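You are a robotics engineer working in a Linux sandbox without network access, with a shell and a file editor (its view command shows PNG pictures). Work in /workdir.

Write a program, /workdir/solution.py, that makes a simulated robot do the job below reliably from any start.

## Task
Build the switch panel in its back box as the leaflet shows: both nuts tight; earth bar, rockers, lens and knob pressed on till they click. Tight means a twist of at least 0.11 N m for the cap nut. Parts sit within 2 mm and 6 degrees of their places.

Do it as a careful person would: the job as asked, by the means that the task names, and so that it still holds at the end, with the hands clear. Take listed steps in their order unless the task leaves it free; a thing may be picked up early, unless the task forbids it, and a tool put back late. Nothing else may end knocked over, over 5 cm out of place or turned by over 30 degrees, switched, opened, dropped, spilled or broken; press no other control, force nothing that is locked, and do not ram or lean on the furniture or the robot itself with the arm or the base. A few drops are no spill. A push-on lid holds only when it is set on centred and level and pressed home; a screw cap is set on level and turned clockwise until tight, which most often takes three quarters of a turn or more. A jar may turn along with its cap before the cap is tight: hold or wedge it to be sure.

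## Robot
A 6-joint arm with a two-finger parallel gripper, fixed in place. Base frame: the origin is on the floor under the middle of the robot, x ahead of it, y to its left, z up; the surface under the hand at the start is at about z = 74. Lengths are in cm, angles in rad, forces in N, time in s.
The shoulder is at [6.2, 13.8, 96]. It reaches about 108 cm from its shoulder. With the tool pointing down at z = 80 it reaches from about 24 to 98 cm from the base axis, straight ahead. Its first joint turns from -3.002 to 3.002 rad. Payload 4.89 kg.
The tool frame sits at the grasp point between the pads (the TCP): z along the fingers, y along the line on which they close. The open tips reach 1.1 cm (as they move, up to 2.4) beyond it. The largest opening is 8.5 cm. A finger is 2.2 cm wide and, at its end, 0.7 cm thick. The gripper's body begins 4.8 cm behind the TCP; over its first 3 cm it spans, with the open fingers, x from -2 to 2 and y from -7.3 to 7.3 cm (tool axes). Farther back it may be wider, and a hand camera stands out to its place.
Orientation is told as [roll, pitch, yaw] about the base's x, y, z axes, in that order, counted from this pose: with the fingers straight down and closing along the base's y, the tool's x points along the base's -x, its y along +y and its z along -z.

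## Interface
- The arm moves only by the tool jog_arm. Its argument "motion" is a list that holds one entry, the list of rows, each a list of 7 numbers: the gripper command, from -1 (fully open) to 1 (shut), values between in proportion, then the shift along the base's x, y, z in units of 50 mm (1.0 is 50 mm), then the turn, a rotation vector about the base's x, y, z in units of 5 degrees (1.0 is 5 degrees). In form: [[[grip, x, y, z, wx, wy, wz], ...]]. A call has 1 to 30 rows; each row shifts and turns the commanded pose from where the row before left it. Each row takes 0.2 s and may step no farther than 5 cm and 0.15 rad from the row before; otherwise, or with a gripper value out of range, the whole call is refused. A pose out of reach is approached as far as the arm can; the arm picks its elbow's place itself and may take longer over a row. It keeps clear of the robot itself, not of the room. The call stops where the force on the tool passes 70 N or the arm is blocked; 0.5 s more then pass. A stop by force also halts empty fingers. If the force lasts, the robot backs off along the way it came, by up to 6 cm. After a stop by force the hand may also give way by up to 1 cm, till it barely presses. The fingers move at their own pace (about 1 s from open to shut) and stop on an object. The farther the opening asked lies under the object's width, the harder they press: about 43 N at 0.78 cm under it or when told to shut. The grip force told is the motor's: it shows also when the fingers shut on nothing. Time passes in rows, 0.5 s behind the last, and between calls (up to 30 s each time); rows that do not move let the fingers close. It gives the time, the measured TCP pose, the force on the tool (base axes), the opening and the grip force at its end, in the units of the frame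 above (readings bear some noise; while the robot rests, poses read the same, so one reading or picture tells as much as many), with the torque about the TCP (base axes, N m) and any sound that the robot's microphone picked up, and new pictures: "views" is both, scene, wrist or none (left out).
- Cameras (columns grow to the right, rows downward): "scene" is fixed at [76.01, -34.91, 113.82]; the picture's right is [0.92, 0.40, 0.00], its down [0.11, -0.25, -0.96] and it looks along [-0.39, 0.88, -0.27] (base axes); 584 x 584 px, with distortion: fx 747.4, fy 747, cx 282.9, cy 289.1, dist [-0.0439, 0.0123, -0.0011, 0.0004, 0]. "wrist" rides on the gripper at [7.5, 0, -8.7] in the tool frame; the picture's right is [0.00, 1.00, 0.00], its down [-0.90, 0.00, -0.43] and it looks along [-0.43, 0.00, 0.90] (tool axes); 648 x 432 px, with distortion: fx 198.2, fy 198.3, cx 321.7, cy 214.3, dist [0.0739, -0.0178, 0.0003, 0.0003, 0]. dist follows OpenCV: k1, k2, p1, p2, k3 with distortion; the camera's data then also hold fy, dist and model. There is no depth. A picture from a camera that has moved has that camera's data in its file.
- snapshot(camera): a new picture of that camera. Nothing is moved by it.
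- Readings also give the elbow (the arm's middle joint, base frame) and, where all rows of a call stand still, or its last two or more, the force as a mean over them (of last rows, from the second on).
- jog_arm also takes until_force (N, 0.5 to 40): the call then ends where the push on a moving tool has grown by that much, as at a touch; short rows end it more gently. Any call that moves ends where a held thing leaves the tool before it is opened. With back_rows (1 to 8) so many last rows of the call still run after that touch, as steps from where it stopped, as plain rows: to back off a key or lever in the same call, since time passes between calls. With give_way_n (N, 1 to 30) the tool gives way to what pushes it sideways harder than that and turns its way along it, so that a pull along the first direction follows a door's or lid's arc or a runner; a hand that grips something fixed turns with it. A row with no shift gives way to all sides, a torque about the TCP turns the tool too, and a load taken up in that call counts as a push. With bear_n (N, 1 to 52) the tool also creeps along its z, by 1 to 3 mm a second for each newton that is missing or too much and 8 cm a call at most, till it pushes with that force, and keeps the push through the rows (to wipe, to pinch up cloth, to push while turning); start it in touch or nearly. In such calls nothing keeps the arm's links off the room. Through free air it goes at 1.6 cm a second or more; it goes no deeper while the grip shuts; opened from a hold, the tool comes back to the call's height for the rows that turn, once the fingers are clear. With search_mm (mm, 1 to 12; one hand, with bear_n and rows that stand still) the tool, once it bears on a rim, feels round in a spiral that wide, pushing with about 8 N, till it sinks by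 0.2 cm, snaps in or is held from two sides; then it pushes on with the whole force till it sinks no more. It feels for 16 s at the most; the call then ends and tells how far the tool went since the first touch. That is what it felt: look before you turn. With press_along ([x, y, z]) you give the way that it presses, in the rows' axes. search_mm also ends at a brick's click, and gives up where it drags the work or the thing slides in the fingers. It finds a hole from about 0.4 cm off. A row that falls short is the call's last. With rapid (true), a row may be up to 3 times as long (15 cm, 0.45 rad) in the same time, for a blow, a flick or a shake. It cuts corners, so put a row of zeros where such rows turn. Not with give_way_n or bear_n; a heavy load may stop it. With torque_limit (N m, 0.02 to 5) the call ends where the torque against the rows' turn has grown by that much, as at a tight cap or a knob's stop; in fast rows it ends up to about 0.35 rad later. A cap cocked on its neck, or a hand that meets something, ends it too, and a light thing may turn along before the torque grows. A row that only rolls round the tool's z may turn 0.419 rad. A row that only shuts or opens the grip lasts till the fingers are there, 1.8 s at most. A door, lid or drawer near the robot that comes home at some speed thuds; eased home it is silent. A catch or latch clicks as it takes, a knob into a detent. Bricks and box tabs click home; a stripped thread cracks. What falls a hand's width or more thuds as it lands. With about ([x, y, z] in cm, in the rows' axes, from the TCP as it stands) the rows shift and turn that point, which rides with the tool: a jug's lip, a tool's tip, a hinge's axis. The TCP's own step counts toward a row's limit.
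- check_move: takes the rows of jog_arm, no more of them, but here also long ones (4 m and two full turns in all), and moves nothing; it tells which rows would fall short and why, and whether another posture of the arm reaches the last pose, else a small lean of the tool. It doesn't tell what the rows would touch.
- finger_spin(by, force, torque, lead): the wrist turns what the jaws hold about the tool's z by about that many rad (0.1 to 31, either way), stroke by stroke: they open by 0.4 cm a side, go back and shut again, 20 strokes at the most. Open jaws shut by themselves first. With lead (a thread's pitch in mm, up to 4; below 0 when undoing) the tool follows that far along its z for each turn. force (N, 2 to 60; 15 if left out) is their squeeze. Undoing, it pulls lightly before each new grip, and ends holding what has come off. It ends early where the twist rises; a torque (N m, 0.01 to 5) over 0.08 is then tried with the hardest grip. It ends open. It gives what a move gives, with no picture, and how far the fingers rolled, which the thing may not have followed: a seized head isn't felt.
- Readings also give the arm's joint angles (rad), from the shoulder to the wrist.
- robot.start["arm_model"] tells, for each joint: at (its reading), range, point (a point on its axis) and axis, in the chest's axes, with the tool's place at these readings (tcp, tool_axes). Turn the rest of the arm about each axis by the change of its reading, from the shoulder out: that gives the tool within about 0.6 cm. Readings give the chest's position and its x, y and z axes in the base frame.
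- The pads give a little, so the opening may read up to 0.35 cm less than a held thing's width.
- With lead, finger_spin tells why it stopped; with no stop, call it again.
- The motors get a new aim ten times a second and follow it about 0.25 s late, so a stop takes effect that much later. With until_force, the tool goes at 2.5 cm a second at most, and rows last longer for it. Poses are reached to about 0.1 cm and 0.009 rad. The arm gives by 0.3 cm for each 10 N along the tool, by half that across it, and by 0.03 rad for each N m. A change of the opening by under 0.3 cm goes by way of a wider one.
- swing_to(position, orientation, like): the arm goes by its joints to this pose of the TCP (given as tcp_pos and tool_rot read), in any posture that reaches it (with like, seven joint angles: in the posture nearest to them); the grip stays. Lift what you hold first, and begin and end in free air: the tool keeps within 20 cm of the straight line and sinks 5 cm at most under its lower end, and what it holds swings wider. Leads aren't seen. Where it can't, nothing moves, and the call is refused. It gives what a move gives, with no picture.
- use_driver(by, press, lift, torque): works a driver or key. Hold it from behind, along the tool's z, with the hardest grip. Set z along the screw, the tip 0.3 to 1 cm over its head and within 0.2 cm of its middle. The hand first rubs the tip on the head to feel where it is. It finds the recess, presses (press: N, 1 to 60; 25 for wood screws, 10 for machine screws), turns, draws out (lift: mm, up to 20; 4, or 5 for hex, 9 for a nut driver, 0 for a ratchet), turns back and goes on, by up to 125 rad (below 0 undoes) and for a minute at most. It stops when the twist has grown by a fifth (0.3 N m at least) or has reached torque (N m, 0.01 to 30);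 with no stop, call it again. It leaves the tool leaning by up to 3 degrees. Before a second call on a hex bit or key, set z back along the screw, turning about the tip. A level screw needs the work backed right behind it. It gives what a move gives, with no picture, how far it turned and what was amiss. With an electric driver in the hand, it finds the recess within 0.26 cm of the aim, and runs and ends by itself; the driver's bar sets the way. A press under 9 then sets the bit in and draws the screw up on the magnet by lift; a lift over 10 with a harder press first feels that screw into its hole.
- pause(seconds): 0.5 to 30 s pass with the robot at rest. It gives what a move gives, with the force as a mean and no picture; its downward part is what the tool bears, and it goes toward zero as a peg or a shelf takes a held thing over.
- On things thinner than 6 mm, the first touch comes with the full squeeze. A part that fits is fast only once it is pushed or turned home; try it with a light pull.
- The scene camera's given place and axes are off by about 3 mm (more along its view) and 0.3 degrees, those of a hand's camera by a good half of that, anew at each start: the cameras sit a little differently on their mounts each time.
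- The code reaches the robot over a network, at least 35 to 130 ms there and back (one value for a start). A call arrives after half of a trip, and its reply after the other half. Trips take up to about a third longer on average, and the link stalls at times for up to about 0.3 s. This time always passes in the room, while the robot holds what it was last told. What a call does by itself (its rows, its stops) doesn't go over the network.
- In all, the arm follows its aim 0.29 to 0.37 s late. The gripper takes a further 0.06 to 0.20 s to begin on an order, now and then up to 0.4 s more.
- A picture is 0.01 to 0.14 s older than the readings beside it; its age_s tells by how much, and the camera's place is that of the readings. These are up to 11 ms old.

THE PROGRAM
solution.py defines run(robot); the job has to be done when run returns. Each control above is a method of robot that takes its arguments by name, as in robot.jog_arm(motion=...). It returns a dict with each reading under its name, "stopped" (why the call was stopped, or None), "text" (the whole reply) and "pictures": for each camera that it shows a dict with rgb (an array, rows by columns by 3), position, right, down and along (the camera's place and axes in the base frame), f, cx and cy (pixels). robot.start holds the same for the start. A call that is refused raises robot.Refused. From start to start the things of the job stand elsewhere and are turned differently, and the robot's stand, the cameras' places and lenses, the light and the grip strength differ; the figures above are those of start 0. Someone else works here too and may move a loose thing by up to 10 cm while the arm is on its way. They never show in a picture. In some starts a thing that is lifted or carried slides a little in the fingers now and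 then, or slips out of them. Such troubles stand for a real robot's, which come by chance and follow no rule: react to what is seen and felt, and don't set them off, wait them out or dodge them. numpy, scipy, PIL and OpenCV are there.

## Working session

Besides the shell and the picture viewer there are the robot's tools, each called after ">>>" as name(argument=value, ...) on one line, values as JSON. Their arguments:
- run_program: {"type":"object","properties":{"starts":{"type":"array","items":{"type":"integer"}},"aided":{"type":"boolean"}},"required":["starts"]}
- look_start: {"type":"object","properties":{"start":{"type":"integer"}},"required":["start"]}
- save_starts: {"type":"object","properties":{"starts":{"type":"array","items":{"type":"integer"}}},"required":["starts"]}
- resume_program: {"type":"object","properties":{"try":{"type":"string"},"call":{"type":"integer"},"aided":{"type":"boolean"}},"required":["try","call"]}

Start 0 reads:
t: 0.0
tcp_pos: [58.4, 12.75, 102.44]
tool_rot: [0.0, 0.0, 0.0]
ft_force: [-0.2, 0.2, 0.3]
wrist_torque: [-0.02, 0.02, 0.02]
width: 8.53
grasp_force: 0.0
joint angles: [-0.012, 0.113, 0.0, 1.758, 1.869, 1.571, -0.012]
elbow: [10.92, 0.45, 138.14]
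chest position: [0.0, 0.01, 96.01]
chest axes: [[1.0, 0.0002, 0.0], [-0.0002, 1.0, 0.0], [0.0, 0.0, 1.0]]
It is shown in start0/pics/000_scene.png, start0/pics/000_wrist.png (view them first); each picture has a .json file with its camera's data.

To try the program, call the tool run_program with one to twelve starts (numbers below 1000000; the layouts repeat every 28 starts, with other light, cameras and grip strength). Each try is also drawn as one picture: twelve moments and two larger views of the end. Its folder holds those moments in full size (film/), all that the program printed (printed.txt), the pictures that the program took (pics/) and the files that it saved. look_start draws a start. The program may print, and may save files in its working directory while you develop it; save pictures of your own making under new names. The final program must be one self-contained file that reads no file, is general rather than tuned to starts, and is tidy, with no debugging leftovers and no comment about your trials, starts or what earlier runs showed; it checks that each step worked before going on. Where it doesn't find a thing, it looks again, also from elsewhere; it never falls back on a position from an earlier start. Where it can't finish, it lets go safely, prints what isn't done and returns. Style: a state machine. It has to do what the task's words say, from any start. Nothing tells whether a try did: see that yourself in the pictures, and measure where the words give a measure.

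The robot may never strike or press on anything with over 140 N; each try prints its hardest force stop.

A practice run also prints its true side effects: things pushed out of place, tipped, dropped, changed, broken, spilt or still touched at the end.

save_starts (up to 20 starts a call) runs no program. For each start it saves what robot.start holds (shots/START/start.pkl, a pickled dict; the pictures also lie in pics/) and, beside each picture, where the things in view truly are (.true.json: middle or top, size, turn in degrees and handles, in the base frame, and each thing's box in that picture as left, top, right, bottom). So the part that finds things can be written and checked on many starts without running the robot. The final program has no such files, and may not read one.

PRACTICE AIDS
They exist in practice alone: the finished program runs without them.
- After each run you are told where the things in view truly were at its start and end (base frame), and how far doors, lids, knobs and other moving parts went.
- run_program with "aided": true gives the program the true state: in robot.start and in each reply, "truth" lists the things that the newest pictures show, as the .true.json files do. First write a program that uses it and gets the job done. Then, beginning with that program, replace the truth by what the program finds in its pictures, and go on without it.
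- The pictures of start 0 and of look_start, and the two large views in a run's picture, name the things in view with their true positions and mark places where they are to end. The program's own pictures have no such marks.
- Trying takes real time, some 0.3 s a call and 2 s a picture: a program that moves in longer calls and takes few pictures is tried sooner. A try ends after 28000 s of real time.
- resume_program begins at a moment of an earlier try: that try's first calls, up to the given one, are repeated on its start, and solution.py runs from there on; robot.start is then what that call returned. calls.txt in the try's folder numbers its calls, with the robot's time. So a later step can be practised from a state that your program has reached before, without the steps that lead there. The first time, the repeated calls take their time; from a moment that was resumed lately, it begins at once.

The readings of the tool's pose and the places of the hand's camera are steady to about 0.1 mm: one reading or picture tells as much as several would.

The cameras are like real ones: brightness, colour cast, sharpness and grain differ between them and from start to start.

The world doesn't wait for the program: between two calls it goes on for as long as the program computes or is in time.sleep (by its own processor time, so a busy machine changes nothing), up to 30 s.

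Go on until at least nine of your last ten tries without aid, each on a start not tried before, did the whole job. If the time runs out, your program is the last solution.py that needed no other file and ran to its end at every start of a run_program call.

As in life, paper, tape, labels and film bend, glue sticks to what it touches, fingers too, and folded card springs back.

```bash
cd /workdir; ls -laR . | head -50; cat start0/pics/*.json; nproc; free -g; python3 -c "import cv2, numpy, scipy; print(cv2.__version__, numpy.__version__, scipy.__version__)"
```

```text
.:
total 16
drwxr-xr-x  4 agent agent 4096 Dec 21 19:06 .
drwxr-xr-x 22 root  root  4096 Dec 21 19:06 ..
drwxr-xr-x  2 agent agent 4096 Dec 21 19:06 pics
drwxr-xr-x  3 agent agent 4096 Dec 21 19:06 start0

./pics:
total 8
drwxr-xr-x 2 agent agent 4096 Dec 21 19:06 .
drwxr-xr-x 4 agent agent 4096 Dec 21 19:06 ..

./start0:
total 12
drwxr-xr-x 3 agent agent 4096 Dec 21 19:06 .
drwxr-xr-x 4 agent agent 4096 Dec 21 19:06 ..
drwxr-xr-x 2 agent agent 4096 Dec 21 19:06 pics

./start0/pics:
total 840
drwxr-xr-x 2 agent agent   4096 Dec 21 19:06 .
drwxr-xr-x 3 agent agent   4096 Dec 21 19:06 ..
-rw-r--r-- 1 agent agent    275 Jan  1  1970 000_scene.json
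-rw-r--r-- 1 agent agent 459961 Jan  1  1970 000_scene.png
-rw-r--r-- 1 agent agent    273 Jan  1  1970 000_wrist.json
-rw-r--r-- 1 agent agent 380292 Jan  1  1970 000_wrist.png
{"position": [76.01, -34.91, 113.82], "right": [0.9153, 0.4027, 0.0], "down": [0.1097, -0.2493, -0.9622], "along": [-0.3875, 0.8807, -0.2724], "f": 747.4, "cx": 282.9, "cy": 289.1, "fy": 747.0, "dist": [-0.0439, 0.0123, -0.0011, 0.0004, 0], "model": "radial", "age_s": 0.051}{"position": [50.91, 12.74, 111.21], "right": [0.0008, 1.0, -0.0001], "down": [0.9022, -0.0006, 0.4312], "along": [0.4312, -0.0004, -0.9022], "f": 198.2, "cx": 321.7, "cy": 214.3, "fy": 198.3, "dist": [0.0739, -0.0178, 0.0003, 0.0003, 0], "model": "radial", "age_s": 0.033}2
               total        used        free      shared  buff/cache   available
Mem:               3           0           3           0           0           3
Swap:              0           0           0
4.12.0 2.3.5 1.16.1
```

View /workdir/start0/pics/000_scene.png

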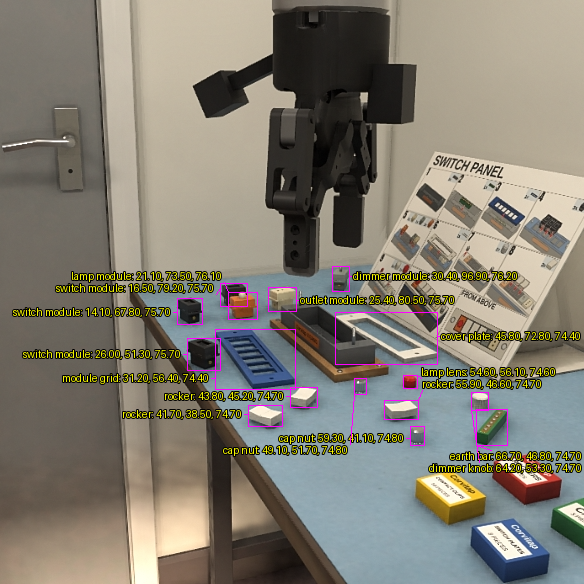

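View /workdir/start0/pics/000_wrist.png

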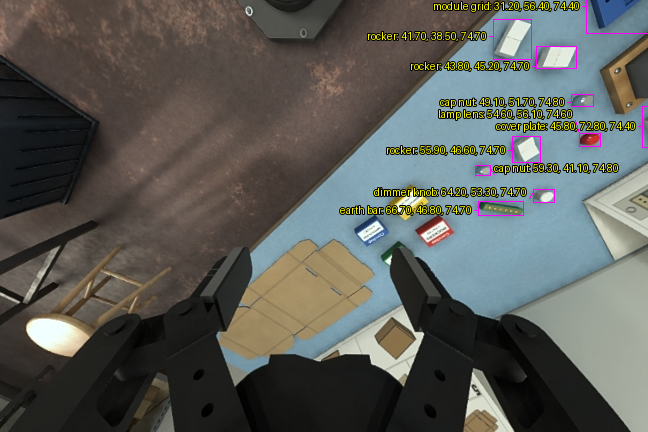

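>>> save_starts(starts=[0,1,2,3,4,5,6,7,8,9,10,11,12,13])

```text
shots/0: start.pkl, pics/000_scene.true.json, pics/000_wrist.true.json
shots/1: start.pkl, pics/000_scene.true.json, pics/000_wrist.true.json
shots/2: start.pkl, pics/000_scene.true.json, pics/000_wrist.true.json
shots/3: start.pkl, pics/000_scene.true.json, pics/000_wrist.true.json
shots/4: start.pkl, pics/000_scene.true.json, pics/000_wrist.true.json
shots/5: start.pkl, pics/000_scene.true.json, pics/000_wrist.true.json
shots/6: start.pkl, pics/000_scene.true.json, pics/000_wrist.true.json
shots/7: start.pkl, pics/000_scene.true.json, pics/000_wrist.true.json
shots/8: start.pkl, pics/000_scene.true.json, pics/000_wrist.true.json
shots/9: start.pkl, pics/000_scene.true.json, pics/000_wrist.true.json
shots/10: start.pkl, pics/000_scene.true.json, pics/000_wrist.true.json
shots/11: start.pkl, pics/000_scene.true.json, pics/000_wrist.true.json
shots/12: start.pkl, pics/000_scene.true.json, pics/000_wrist.true.json
shots/13: start.pkl, pics/000_scene.true.json, pics/000_wrist.true.json
```

>>> look_start(start=1)

```text
t: 0.0
tcp_pos: [26.66, 51.37, 102.05]
tool_rot: [0.0, 0.0, 0.002]
ft_force: [-0.2, 0.2, -0.2]
wrist_torque: [0.01, 0.0, 0.02]
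width: 8.51
grasp_force: 0.1
joint angles: [0.944, 0.15, 0.0, 1.726, 1.876, 1.571, 0.944]
elbow: [9.15, 5.37, 137.87]
chest position: [-0.01, 0.01, 95.98]
chest axes: [[1.0, 0.0002, 0.0], [-0.0002, 1.0, 0.0], [0.0, 0.0, 1.0]]
pictures: runs/002_start1/pics/000_scene.png, runs/002_start1/pics/000_wrist.png
```

```bash
cd /workdir; ls shots/0 shots/0/pics; cat shots/0/pics/000_scene.true.json; echo; cat shots/0/pics/000_wrist.true.json; python3 -c "
import pickle
s=pickle.load(open('shots/0/start.pkl','rb'))
for k,v in s.items():
    if k=='pictures':
        for c,p in v.items(): print(c,{a:(b if a!='rgb' else b.shape) for a,b in p.items()})
    else: print(k,v)
"
```

```text
shots/0:
pics
start.pkl

shots/0/pics:
000_scene.json
000_scene.png
000_scene.true.json
000_wrist.json
000_wrist.png
000_wrist.true.json
{"time_s": 0.0, "things": [{"name": "module grid", "centre": [31.2, 56.4, 74.4], "size": [21.4, 5.8, 0.8], "yaw": -48.0, "tilt": 0, "foot_top_z": [74.0, 74.8], "box": [215, 329, 295, 389]}, {"name": "lamp module", "centre": [21.1, 73.5, 76.1], "size": [2.5, 4.4, 4.2], "yaw": 133.0, "tilt": 0, "foot_top_z": [74.0, 78.2], "box": [228, 292, 257, 319]}, {"name": "switch module", "centre": [14.1, 67.8, 75.7], "size": [2.5, 4.4, 3.4], "yaw": -123.0, "tilt": 0, "foot_top_z": [74.0, 77.4], "box": [177, 298, 202, 324]}, {"name": "switch module", "centre": [16.5, 79.2, 75.7], "size": [2.5, 4.4, 3.4], "yaw": -48.0, "tilt": 0, "foot_top_z": [74.0, 77.4], "box": [220, 283, 247, 306]}, {"name": "switch module", "centre": [26.0, 51.3, 75.7], "size": [2.5, 4.4, 3.4], "yaw": 67.0, "tilt": 0, "foot_top_z": [74.0, 77.4], "box": [187, 338, 220, 370]}, {"name": "dimmer module", "centre": [30.4, 96.9, 76.2], "size": [2.5, 4.4, 4.4], "yaw": -171.0, "tilt": 0, "foot_top_z": [74.0, 78.4],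 "box": [332, 266, 349, 291]}, {"name": "outlet module", "centre": [25.4, 80.5, 75.7], "size": [2.5, 4.4, 3.4], "yaw": -34.0, "tilt": 0, "foot_top_z": [74.0, 77.4], "box": [268, 287, 296, 311]}, {"name": "cover plate", "centre": [45.8, 72.8, 74.4], "size": [21.4, 5.8, 0.8], "yaw": -42.0, "tilt": 0, "foot_top_z": [74.0, 74.8], "box": [335, 312, 437, 364]}, {"name": "earth bar", "centre": [66.7, 46.8, 74.7], "size": [7.2, 1.3, 1.4], "yaw": -99.0, "tilt": 0, "foot_top_z": [74.0, 75.4], "box": [476, 409, 507, 445]}, {"name": "cap nut", "centre": [59.3, 41.1, 74.8], "size": [1.5, 1.5, 1.6], "yaw": 54.0, "tilt": 0, "foot_top_z": [74.0, 75.6], "box": [410, 426, 424, 445]}, {"name": "cap nut", "centre": [49.1, 51.7, 74.8], "size": [1.5, 1.5, 1.6], "yaw": 91.0, "tilt": 0, "foot_top_z": [74.0, 75.6], "box": [354, 378, 366, 394]}, {"name": "rocker", "centre": [41.7, 38.5, 74.7], "size": [2.2, 3.4, 1.5], "yaw": 76.0, "tilt": 0, "foot_top_z": [74.0, 75.4], "box": [248, 405, 282, 426]}, {"name": "rocker", "centre": [55.9, 46.6, 74.7], "size": [2.2, 3.4, 1.5], "yaw": -49.0, "tilt": 0, "foot_top_z": [74.0, 75.4], "box": [384, 400, 418, 419]}, {"name": "rocker", "centre": [43.8, 45.2, 74.7], "size": [2.2, 3.4, 1.5], "yaw": -1.0, "tilt": 0, "foot_top_z": [74.0, 75.4], "box": [290, 387, 317, 407]}, {"name": "lamp lens", "centre": [54.6, 56.1, 74.6], "size": [1.8, 1.8, 1.3], "yaw": 163.0, "tilt": 0, "foot_top_z": [74.0, 75.3], "box": [403, 375, 417, 388]}, {"name": "dimmer knob", "centre": [64.2, 53.3, 74.7], "size": [2.0, 2.0, 1.5], "yaw": 70.0, "tilt": 0, "foot_top_z": [74.0, 75.5], "box": [471, 392, 488, 410]}]}
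{"time_s": 0.0, "things": [{"name": "module grid", "centre": [31.2, 56.4, 74.4], "size": [21.4, 5.8, 0.8], "yaw": -48.0, "tilt": 0, "foot_top_z": [74.0, 74.8], "box": [586, -15, 654, 33]}, {"name": "lamp module", "centre": [21.1, 73.5, 76.1], "size": [2.5, 4.4, 4.2], "yaw": 133.0, "tilt": 0, "foot_top_z": [74.0, 78.2]}, {"name": "switch module", "centre": [14.1, 67.8, 75.7], "size": [2.5, 4.4, 3.4], "yaw": -123.0, "tilt": 0, "foot_top_z": [74.0, 77.4]}, {"name": "switch module", "centre": [16.5, 79.2, 75.7], "size": [2.5, 4.4, 3.4], "yaw": -48.0, "tilt": 0, "foot_top_z": [74.0, 77.4]}, {"name": "switch module", "centre": [26.0, 51.3, 75.7], "size": [2.5, 4.4, 3.4], "yaw": 67.0, "tilt": 0, "foot_top_z": [74.0, 77.4]}, {"name": "dimmer module", "centre": [30.4, 96.9, 76.2], "size": [2.5, 4.4, 4.4], "yaw": -171.0, "tilt": 0, "foot_top_z": [74.0, 78.4]}, {"name": "outlet module", "centre": [25.4, 80.5, 75.7], "size": [2.5, 4.4, 3.4], "yaw": -34.0, "tilt": 0, "foot_top_z": [74.0, 77.4]}, {"name": "cover plate", "centre": [45.8, 72.8, 74.4], "size": [21.4, 5.8, 0.8], "yaw": -42.0, "tilt": 0, "foot_top_z": [74.0, 74.8], "box": [642, 106, 663, 147]}, {"name": "earth bar", "centre": [66.7, 46.8, 74.7], "size": [7.2, 1.3, 1.4], "yaw": -99.0, "tilt": 0, "foot_top_z": [74.0, 75.4], "box": [478, 201, 523, 215]}, {"name": "cap nut", "centre": [59.3, 41.1, 74.8], "size": [1.5, 1.5, 1.6], "yaw": 54.0, "tilt": 0, "foot_top_z": [74.0, 75.6], "box": [475, 165, 490, 175]}, {"name": "cap nut", "centre": [49.1, 51.7, 74.8], "size": [1.5, 1.5, 1.6], "yaw": 91.0, "tilt": 0, "foot_top_z": [74.0, 75.6], "box": [571, 94, 593, 106]}, {"name": "rocker", "centre": [41.7, 38.5, 74.7], "size": [2.2, 3.4, 1.5], "yaw": 76.0, "tilt": 0, "foot_top_z": [74.0, 75.4], "box": [493, 19, 531, 59]}, {"name": "rocker",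 "centre": [55.9, 46.6, 74.7], "size": [2.2, 3.4, 1.5], "yaw": -49.0, "tilt": 0, "foot_top_z": [74.0, 75.4], "box": [512, 136, 540, 162]}, {"name": "rocker", "centre": [43.8, 45.2, 74.7], "size": [2.2, 3.4, 1.5], "yaw": -1.0, "tilt": 0, "foot_top_z": [74.0, 75.4], "box": [536, 46, 576, 68]}, {"name": "lamp lens", "centre": [54.6, 56.1, 74.6], "size": [1.8, 1.8, 1.3], "yaw": 163.0, "tilt": 0, "foot_top_z": [74.0, 75.3], "box": [579, 133, 600, 146]}, {"name": "dimmer knob", "centre": [64.2, 53.3, 74.7], "size": [2.0, 2.0, 1.5], "yaw": 70.0, "tilt": 0, "foot_top_z": [74.0, 75.5], "box": [533, 189, 554, 202]}]}stopped None
text t: 0.0
tcp_pos: [58.4, 12.75, 102.44]
tool_rot: [0.0, 0.0, 0.0]
ft_force: [-0.2, 0.2, 0.3]
wrist_torque: [-0.02, 0.02, 0.02]
width: 8.53
grasp_force: 0.0
joint angles: [-0.012, 0.113, 0.0, 1.758, 1.869, 1.571, -0.012]
elbow: [10.92, 0.45, 138.14]
chest position: [0.0, 0.01, 96.01]
chest axes: [[1.0, 0.0002, 0.0], [-0.0002, 1.0, 0.0], [0.0, 0.0, 1.0]]
t 0.0
tcp_pos [58.4, 12.75, 102.44]
tool_rot [0.0, 0.0, 0.0]
ft_force [-0.2, 0.2, 0.3]
wrist_torque [-0.02, 0.02, 0.02]
width 8.53
grasp_force 0.0
joint angles [-0.012, 0.113, 0.0, 1.758, 1.869, 1.571, -0.012]
elbow [10.92, 0.45, 138.14]
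chest position [0.0, 0.01, 96.01]
chest axes [[1.0, 0.0002, 0.0], [-0.0002, 1.0, 0.0], [0.0, 0.0, 1.0]]
scene {'position': array([ 76.01, -34.91, 113.82]), 'right': array([0.9153, 0.4027, 0.    ]), 'down': array([ 0.1097, -0.2493, -0.9622]), 'along': array([-0.3875,  0.8807, -0.2724]), 'f': 747.4, 'cx': 282.9, 'cy': 289.1, 'fy': 747.0, 'dist': array([-0.0439,  0.0123, -0.0011,  0.0004,  0.    ]), 'model': 'radial', 'age_s': 0.051, 'rgb': (584, 584, 3)}
wrist {'position': array([ 50.91,  12.74, 111.21]), 'right': array([ 8.e-04,  1.e+00, -1.e-04]), 'down': array([ 9.022e-01, -6.000e-04,  4.312e-01]), 'along': array([ 4.312e-01, -4.000e-04, -9.022e-01]), 'f': 198.2, 'cx': 321.7, 'cy': 214.3, 'fy': 198.3, 'dist': array([ 0.0739, -0.0178,  0.0003,  0.0003,  0.    ]), 'model': 'radial', 'age_s': 0.033, 'rgb': (432, 648, 3)}
arm_model {'at': [-0.01239, 0.1131, 0.0, 1.75755, 1.86995, 1.57149, -0.01187], 'range': [[-2.96706, 2.96706], [-1.65806, 1.95477], [0.0, 0.0], [0.03491, 2.86234], [-1.15192, 4.76475], [-2.96706, 2.96706], [-3.05433, 3.05433]], 'point': [[6.0, 0.0, 0.0], [6.17, 13.8, 0.0], [6.17, 13.8, 0.0], [10.8, 0.64, 42.23], [48.25, 0.18, 30.65], [48.41, 12.88, 30.65], [58.4, 12.75, 20.65]], 'axis': [[0.0, 0.0, 1.0], [0.0124, 0.9999, 0.0], [0.0, 0.0, 0.0], [0.0124, 0.9999, 0.0], [-0.0124, -0.9999, 0.0], [-0.9999, 0.0124, 0.0006], [-0.0006, -0.0006, -1.0]], 'slides': [False, False, False, False, False, False, False], 'tcp': [58.39, 12.74, 6.44], 'tool_axes': [[-1.0, 0.0006, 0.0006], [0.0006, 1.0, -0.0006], [-0.0006, -0.0006, -1.0]]}
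```

View /workdir/runs/002_start1/pics/000_scene.png

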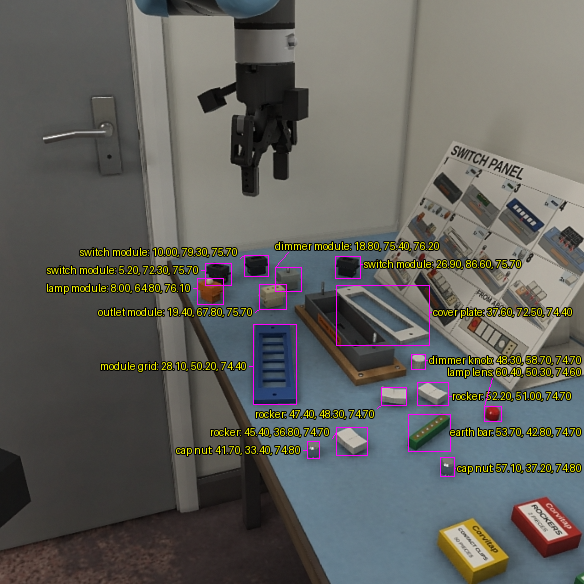

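View /workdir/runs/002_start1/pics/000_wrist.png

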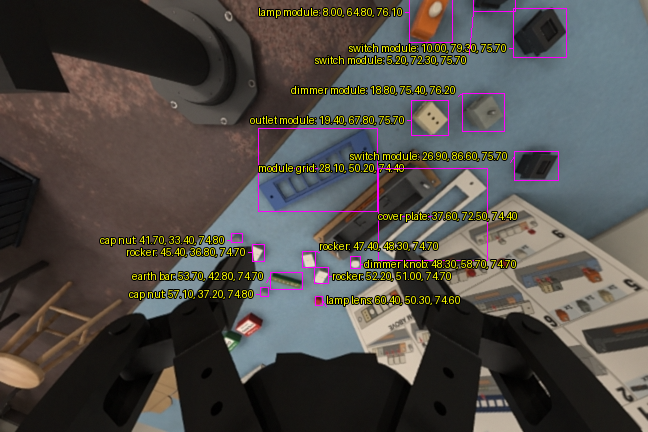

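>>> save_starts(starts=[14,15,16,17,18,19,20,21,22,23,24,25,26,27])

```text
shots/14: start.pkl, pics/000_scene.true.json, pics/000_wrist.true.json
shots/15: start.pkl, pics/000_scene.true.json, pics/000_wrist.true.json
shots/16: start.pkl, pics/000_scene.true.json, pics/000_wrist.true.json
shots/17: start.pkl, pics/000_scene.true.json, pics/000_wrist.true.json
shots/18: start.pkl, pics/000_scene.true.json, pics/000_wrist.true.json
shots/19: start.pkl, pics/000_scene.true.json, pics/000_wrist.true.json
shots/20: start.pkl, pics/000_scene.true.json, pics/000_wrist.true.json
shots/21: start.pkl, pics/000_scene.true.json, pics/000_wrist.true.json
shots/22: start.pkl, pics/000_scene.true.json, pics/000_wrist.true.json
shots/23: start.pkl, pics/000_scene.true.json, pics/000_wrist.true.json
shots/24: start.pkl, pics/000_scene.true.json, pics/000_wrist.true.json
shots/25: start.pkl, pics/000_scene.true.json, pics/000_wrist.true.json
shots/26: start.pkl, pics/000_scene.true.json, pics/000_wrist.true.json
shots/27: start.pkl, pics/000_scene.true.json, pics/000_wrist.true.json
```

```bash
cd /workdir; mkdir -p tmp; cat > tools_mont.py <<'E'
import sys, cv2, numpy as np
def mont(files, out, cols, scale=1.0):
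    ims=[cv2.imread(f) if isinstance(f,str) else f for f in files]
    ims=[cv2.resize(i,None,fx=scale,fy=scale,interpolation=cv2.INTER_AREA if scale<1 else cv2.INTER_CUBIC) for i in ims]
    h=max(i.shape[0] for i in ims); w=max(i.shape[1] for i in ims)
    rows=(len(ims)+cols-1)//cols
    M=np.zeros((rows*h,cols*w,3),np.uint8)
    for k,i in enumerate(ims):
        M[k//cols*h:k//cols*h+i.shape[0],k%cols*w:k%cols*w+i.shape[1]]=i
    cv2.imwrite(out,M)
if __name__=='__main__':
    mont(sys.argv[4:],sys.argv[1],int(sys.argv[2]),float(sys.argv[3]))
E
python3 tools_mont.py tmp/m.png 4 0.8 $(for i in 2 3 4 5 6 7 8 9 10 11 12 13; do echo shots/$i/pics/000_scene.png; done)
```

```text
(no output)
```

View /workdir/tmp/m.png

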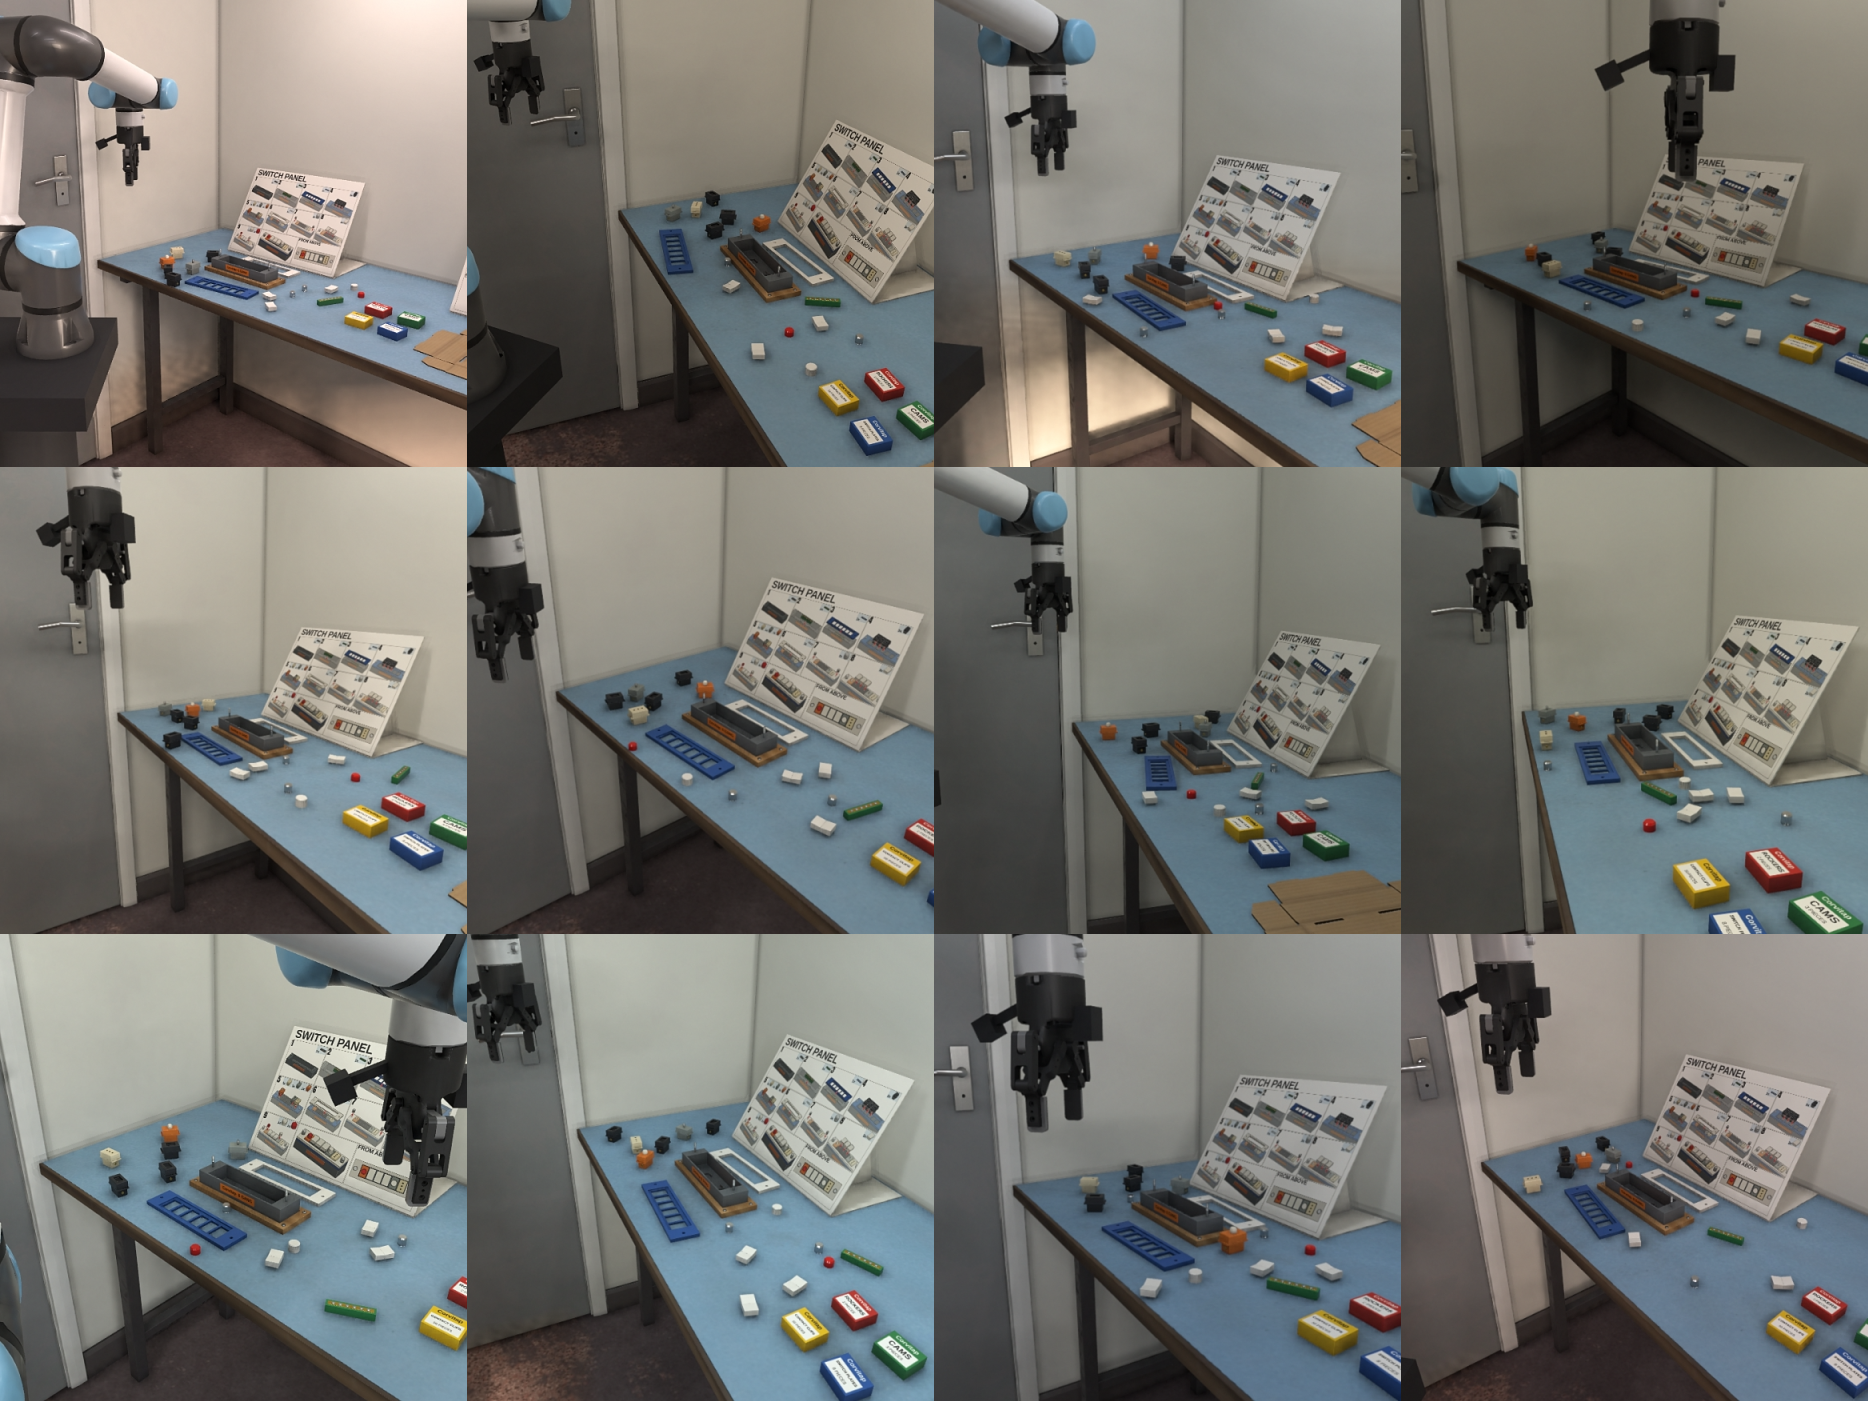

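```bash
cd /workdir; cat > tmp/lay.py <<'E'
import json,pickle,numpy as np,cv2
ims=[]
for s in range(28):
    T=json.load(open(f'shots/{s}/pics/000_scene.true.json'))['things']
    st=pickle.load(open(f'shots/{s}/start.pkl','rb'))
    g=[t for t in T if t['name']=='module grid'][0]; c=[t for t in T if t['name']=='cover plate'][0]
    print(s,len(T),g['centre'],g['yaw'],c['centre'],c['yaw'],st['tcp_pos'],st['pictures']['scene']['position'], round(st['pictures']['scene']['f']), st['pictures']['scene']['rgb'].shape, st['pictures']['wrist']['f'],st['pictures']['wrist']['rgb'].shape)
    im=np.full((360,360,3),255,np.uint8)
    P=lambda x,y:(int(260-y*2.2),int(280-x*2.2))
    cv2.circle(im,P(0,0),10,(0,0,0),1)
    col={'module grid':(255,0,0),'cover plate':(128,128,128),'earth bar':(0,160,0),'lamp module':(0,128,255),'lamp lens':(0,0,255)}
    for t in T:
        a=np.radians(t['yaw']);R=np.array([[np.cos(a),-np.sin(a)],[np.sin(a),np.cos(a)]])
        pts=[np.array(t['centre'][:2])+R@(np.array(t['size'][:2])/2*k) for k in ([1,1],[1,-1],[-1,-1],[-1,1])]
        cv2.polylines(im,[np.array([P(*p) for p in pts])],True,col.get(t['name'],(0,0,0)),1)
    cv2.circle(im,P(*st['tcp_pos'][:2]),3,(255,0,255),-1)
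    cv2.putText(im,str(s),(5,20),0,.6,(0,0,0),1)
    ims.append(im)
import sys; sys.path.insert(0,'.')
from tools_mont import mont
mont(ims,'tmp/m.png',6)
E
python3 tmp/lay.py
```

```text
0 16 [31.2, 56.4, 74.4] -48.0 [45.8, 72.8, 74.4] -42.0 [58.4, 12.75, 102.44] [ 76.01 -34.91 113.82] 747 (584, 584, 3) 198.2 (432, 648, 3)
1 16 [28.1, 50.2, 74.4] -63.0 [37.6, 72.5, 74.4] -38.0 [26.66, 51.37, 102.05] [ 62.93 -19.76 123.01] 603 (584, 584, 3) 198.2 (432, 648, 3)
2 16 [39.5, 47.2, 74.4] 143.0 [53.9, 65.2, 74.4] -46.0 [14.22, 58.21, 102.97] [  38.56 -112.8   133.17] 761 (584, 584, 3) 198.2 (432, 648, 3)
3 16 [14.4, 62.0, 74.4] -57.0 [42.5, 68.7, 74.4] -41.0 [-12.26, 44.27, 109.49] [ 72.11 -53.46 143.64] 761 (584, 584, 3) 198.2 (432, 648, 3)
4 16 [33.8, 48.3, 74.4] -49.0 [45.5, 65.7, 74.4] -47.0 [11.89, 54.51, 101.92] [ 60.52 -63.81 118.21] 752 (584, 584, 3) 198.2 (432, 648, 3)
5 16 [42.6, 54.4, 74.4] -45.0 [57.7, 67.9, 74.4] -40.0 [54.78, 11.86, 104.84] [ 49.18 -41.84 109.88] 596 (584, 584, 3) 198.2 (432, 648, 3)
6 16 [41.7, 60.1, 74.4] -44.0 [54.7, 77.6, 74.4] -46.0 [35.66, 27.79, 108.22] [ 70.45 -27.56 107.78] 513 (584, 584, 3) 198.2 (432, 648, 3)
7 16 [45.0, 56.9, 74.4] -42.0 [60.3, 71.5, 74.4] -46.0 [21.26, 37.81, 99.45] [ 57.19 -25.89 126.77] 605 (584, 584, 3) 198.2 (432, 648, 3)
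8 16 [42.0, 47.1, 74.4] -58.0 [49.8, 68.0, 74.4] -50.0 [8.66, 54.11, 102.3] [101.22 -58.12 111.78] 761 (584, 584, 3) 198.2 (432, 648, 3)
9 16 [40.2, 57.1, 74.4] -48.0 [53.4, 72.5, 74.4] -48.0 [17.8, 58.31, 99.71] [ 87.63 -14.02 105.82] 580 (584, 584, 3) 198.2 (432, 648, 3)
10 16 [18.7, 61.4, 74.4] 135.0 [36.7, 75.4, 74.4] -45.0 [44.2, 29.72, 100.9] [ 25.08 -21.63 128.58] 664 (584, 584, 3) 198.2 (432, 648, 3)
11 16 [30.6, 55.6, 74.4] 131.0 [39.9, 77.4, 74.4] -40.0 [2.33, 50.74, 105.25] [ 64.09 -17.17 126.51] 584 (584, 584, 3) 198.2 (432, 648, 3)
12 16 [39.8, 48.1, 74.4] 138.0 [50.4, 68.2, 74.4] -50.0 [37.39, 22.61, 99.86] [ 63.75 -29.52 107.32] 630 (584, 584, 3) 198.2 (432, 648, 3)
13 15 [28.7, 60.3, 74.4] -56.0 [46.8, 72.3, 74.4] -46.0 [23.83, 37.81, 109.76] [ 48.44 -21.48 126.02] 554 (584, 584, 3) 198.2 (432, 648, 3)
14 16 [42.6, 51.6, 74.4] -41.0 [51.5, 71.7, 74.4] 141.0 [16.68, 47.53, 101.59] [ 79.65 -15.09 113.65] 540 (584, 584, 3) 198.2 (432, 648, 3)
15 16 [28.7, 46.1, 74.4] -48.0 [44.6, 66.5, 74.4] -43.0 [9.46, 45.43, 102.59] [ 57.65 -30.77 117.15] 621 (584, 584, 3) 198.2 (432, 648, 3)
16 16 [30.1, 49.4, 74.4] -50.0 [40.2, 69.8, 74.4] 135.0 [16.16, 49.25, 104.12] [ 63.91 -58.56 114.7 ] 761 (584, 584, 3) 198.2 (432, 648, 3)
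17 16 [25.7, 52.5, 74.4] -51.0 [38.4, 70.8, 74.4] 136.0 [21.4, 55.06, 102.89] [ 43.68 -30.07 117.54] 633 (584, 584, 3) 198.2 (432, 648, 3)
18 16 [23.2, 59.5, 74.4] -44.0 [36.4, 74.0, 74.4] -47.0 [51.5, 38.68, 104.81] [ 63.09 -19.97 107.26] 565 (584, 584, 3) 198.2 (432, 648, 3)
19 16 [42.5, 53.7, 74.4] -51.0 [53.0, 71.2, 74.4] -49.0 [52.56, 15.59, 103.82] [ 87.31 -57.16 117.27] 761 (584, 584, 3) 198.2 (432, 648, 3)
20 16 [35.2, 52.1, 74.4] -45.0 [44.2, 74.7, 74.4] -46.0 [7.0, 50.7, 100.95] [ 37.76 -32.21 124.55] 691 (584, 584, 3) 198.2 (432, 648, 3)
21 16 [37.9, 55.6, 74.4] 139.0 [56.6, 76.3, 74.4] -48.0 [41.57, 16.64, 106.08] [ 70.73 -22.64 115.03] 602 (584, 584, 3) 198.2 (432, 648, 3)
22 16 [44.4, -43.6, 74.4] -137.0 [57.1, -60.1, 74.4] -134.0 [16.0, -53.41, 101.98] [-50.87 -54.65 121.22] 551 (584, 584, 3) 198.2 (432, 648, 3)
23 16 [34.7, 62.0, 74.4] -36.0 [58.7, 74.6, 74.4] -46.0 [23.03, 48.97, 106.47] [ 92.3  -13.16 123.09] 601 (584, 584, 3) 198.2 (432, 648, 3)
24 16 [34.1, 56.2, 74.4] -49.0 [51.2, 67.3, 74.4] -40.0 [22.48, 52.44, 107.94] [ 74.85 -23.85 121.66] 534 (584, 584, 3) 198.2 (432, 648, 3)
25 16 [38.9, 53.3, 74.4] 162.0 [56.1, 69.7, 74.4] -51.0 [52.67, 19.15, 100.87] [ 74.22 -65.38 125.7 ] 761 (584, 584, 3) 198.2 (432, 648, 3)
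26 16 [59.7, -4.1, 74.4] 97.0 [84.2, -6.6, 74.4] -91.0 [60.28, -7.85, 108.49] [ 47.57 -90.01 121.16] 630 (584, 584, 3) 198.2 (432, 648, 3)
27 16 [44.3, 60.5, 74.4] -45.0 [58.6, 72.6, 74.4] -45.0 [41.54, 41.82, 106.31] [ 81.43 -52.37 118.22] 761 (584, 584, 3) 198.2 (432, 648, 3)
```

View /workdir/tmp/m.png

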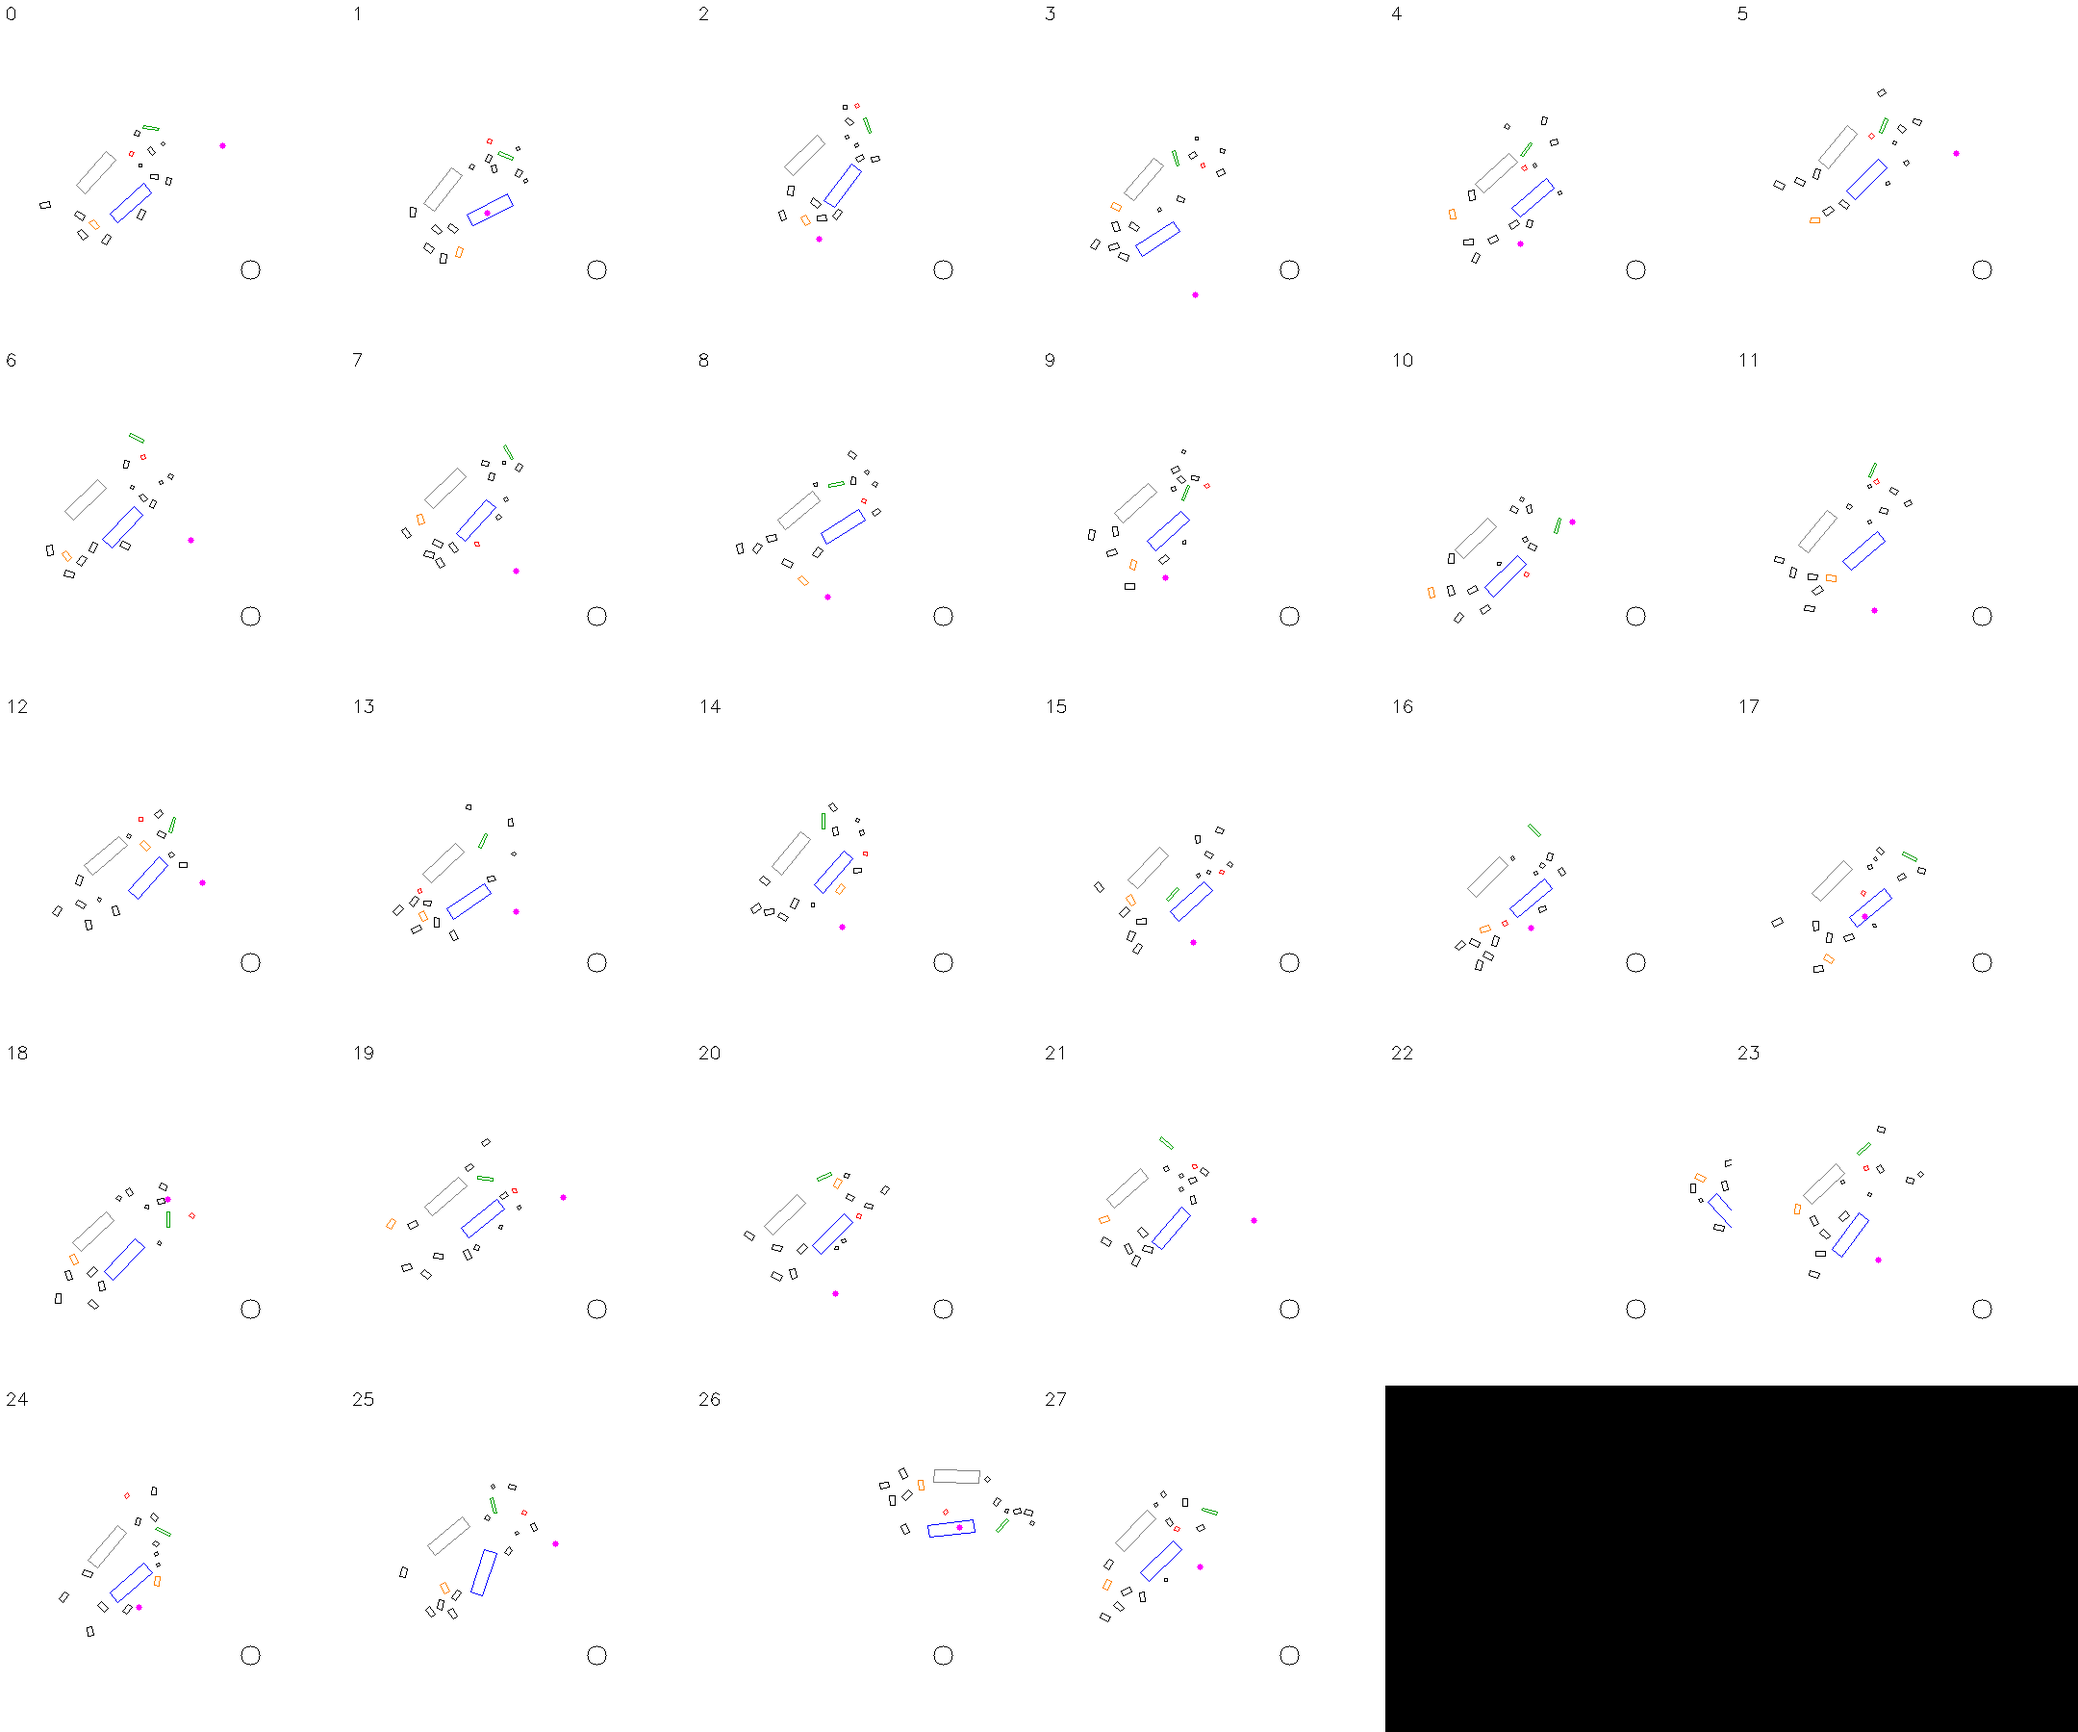

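```bash
cd /workdir; cat > geo.py <<'E'
import json, cv2, numpy as np
class Cam:
    def __init__(s,d):
        s.p=np.array(d['position'],float)
        R=np.array([d['right'],d['down'],d['along']],float)
        u,_,vt=np.linalg.svd(R); s.R=u@vt
        s.K=np.array([[d['f'],0,d['cx']],[0,d.get('fy',d['f']),d['cy']],[0,0,1.]])
        s.D=np.array(d.get('dist',[0]*5),float)
    def proj(s,P):
        P=np.asarray(P,float); q=(P-s.p)@s.R.T
        x=q[...,0]/q[...,2]; y=q[...,1]/q[...,2]; r=x*x+y*y
        k1,k2,p1,p2,k3=s.D; g=1+r*(k1+r*(k2+r*k3))
        return np.stack([s.K[0,0]*(x*g+2*p1*x*y+p2*(r+2*x*x))+s.K[0,2], s.K[1,1]*(y*g+p1*(r+2*y*y)+2*p2*x*y)+s.K[1,2]],-1)
    def ray(s,uv):
        uv=np.asarray(uv,float); n=cv2.undistortPointsIter(uv.reshape(-1,1,2),s.K,s.D,None,None,(3,50,1e-9)).reshape(uv.shape)
        return np.concatenate([n,np.ones(n.shape[:-1]+(1,))],-1)@s.R
    def hit(s,uv,z):
        d=s.ray(uv); return s.p+d*((z-s.p[2])/d[...,2])[...,None]
def load(f):
    return cv2.imread(f+'.png'),Cam(json.load(open(f+'.json')))
E
python3 -c "
from geo import *
im,c=load('shots/0/pics/000_scene')
print(c.hit([505,367],74), c.hit([360,300],74), c.hit([130,295],74),c.hit([340,382],74),c.hit([388,376],74),c.hit([270,322],74))
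im,c=load('shots/0/pics/000_wrist')
print(c.hit([584,200],74),c.hit([614,262],74))
"
python3 tools_mont.py tmp/m.png 4 0.8 $(for i in 14 15 16 17 18 19 20 21 22 23 25 26; do echo shots/$i/pics/000_scene.png; done)
```

```text
[65.03603941 69.07769081 74.        ] [35.49602393 92.79470574 74.        ] [-5.64585511 78.29853755 74.        ] [45.16237556 54.48223928 74.        ] [50.55612195 59.15598319 74.        ] [25.60273771 74.2346426  74.        ]
[65.73227262 62.01717333 74.        ] [80.13273975 75.86707377 74.        ]
```

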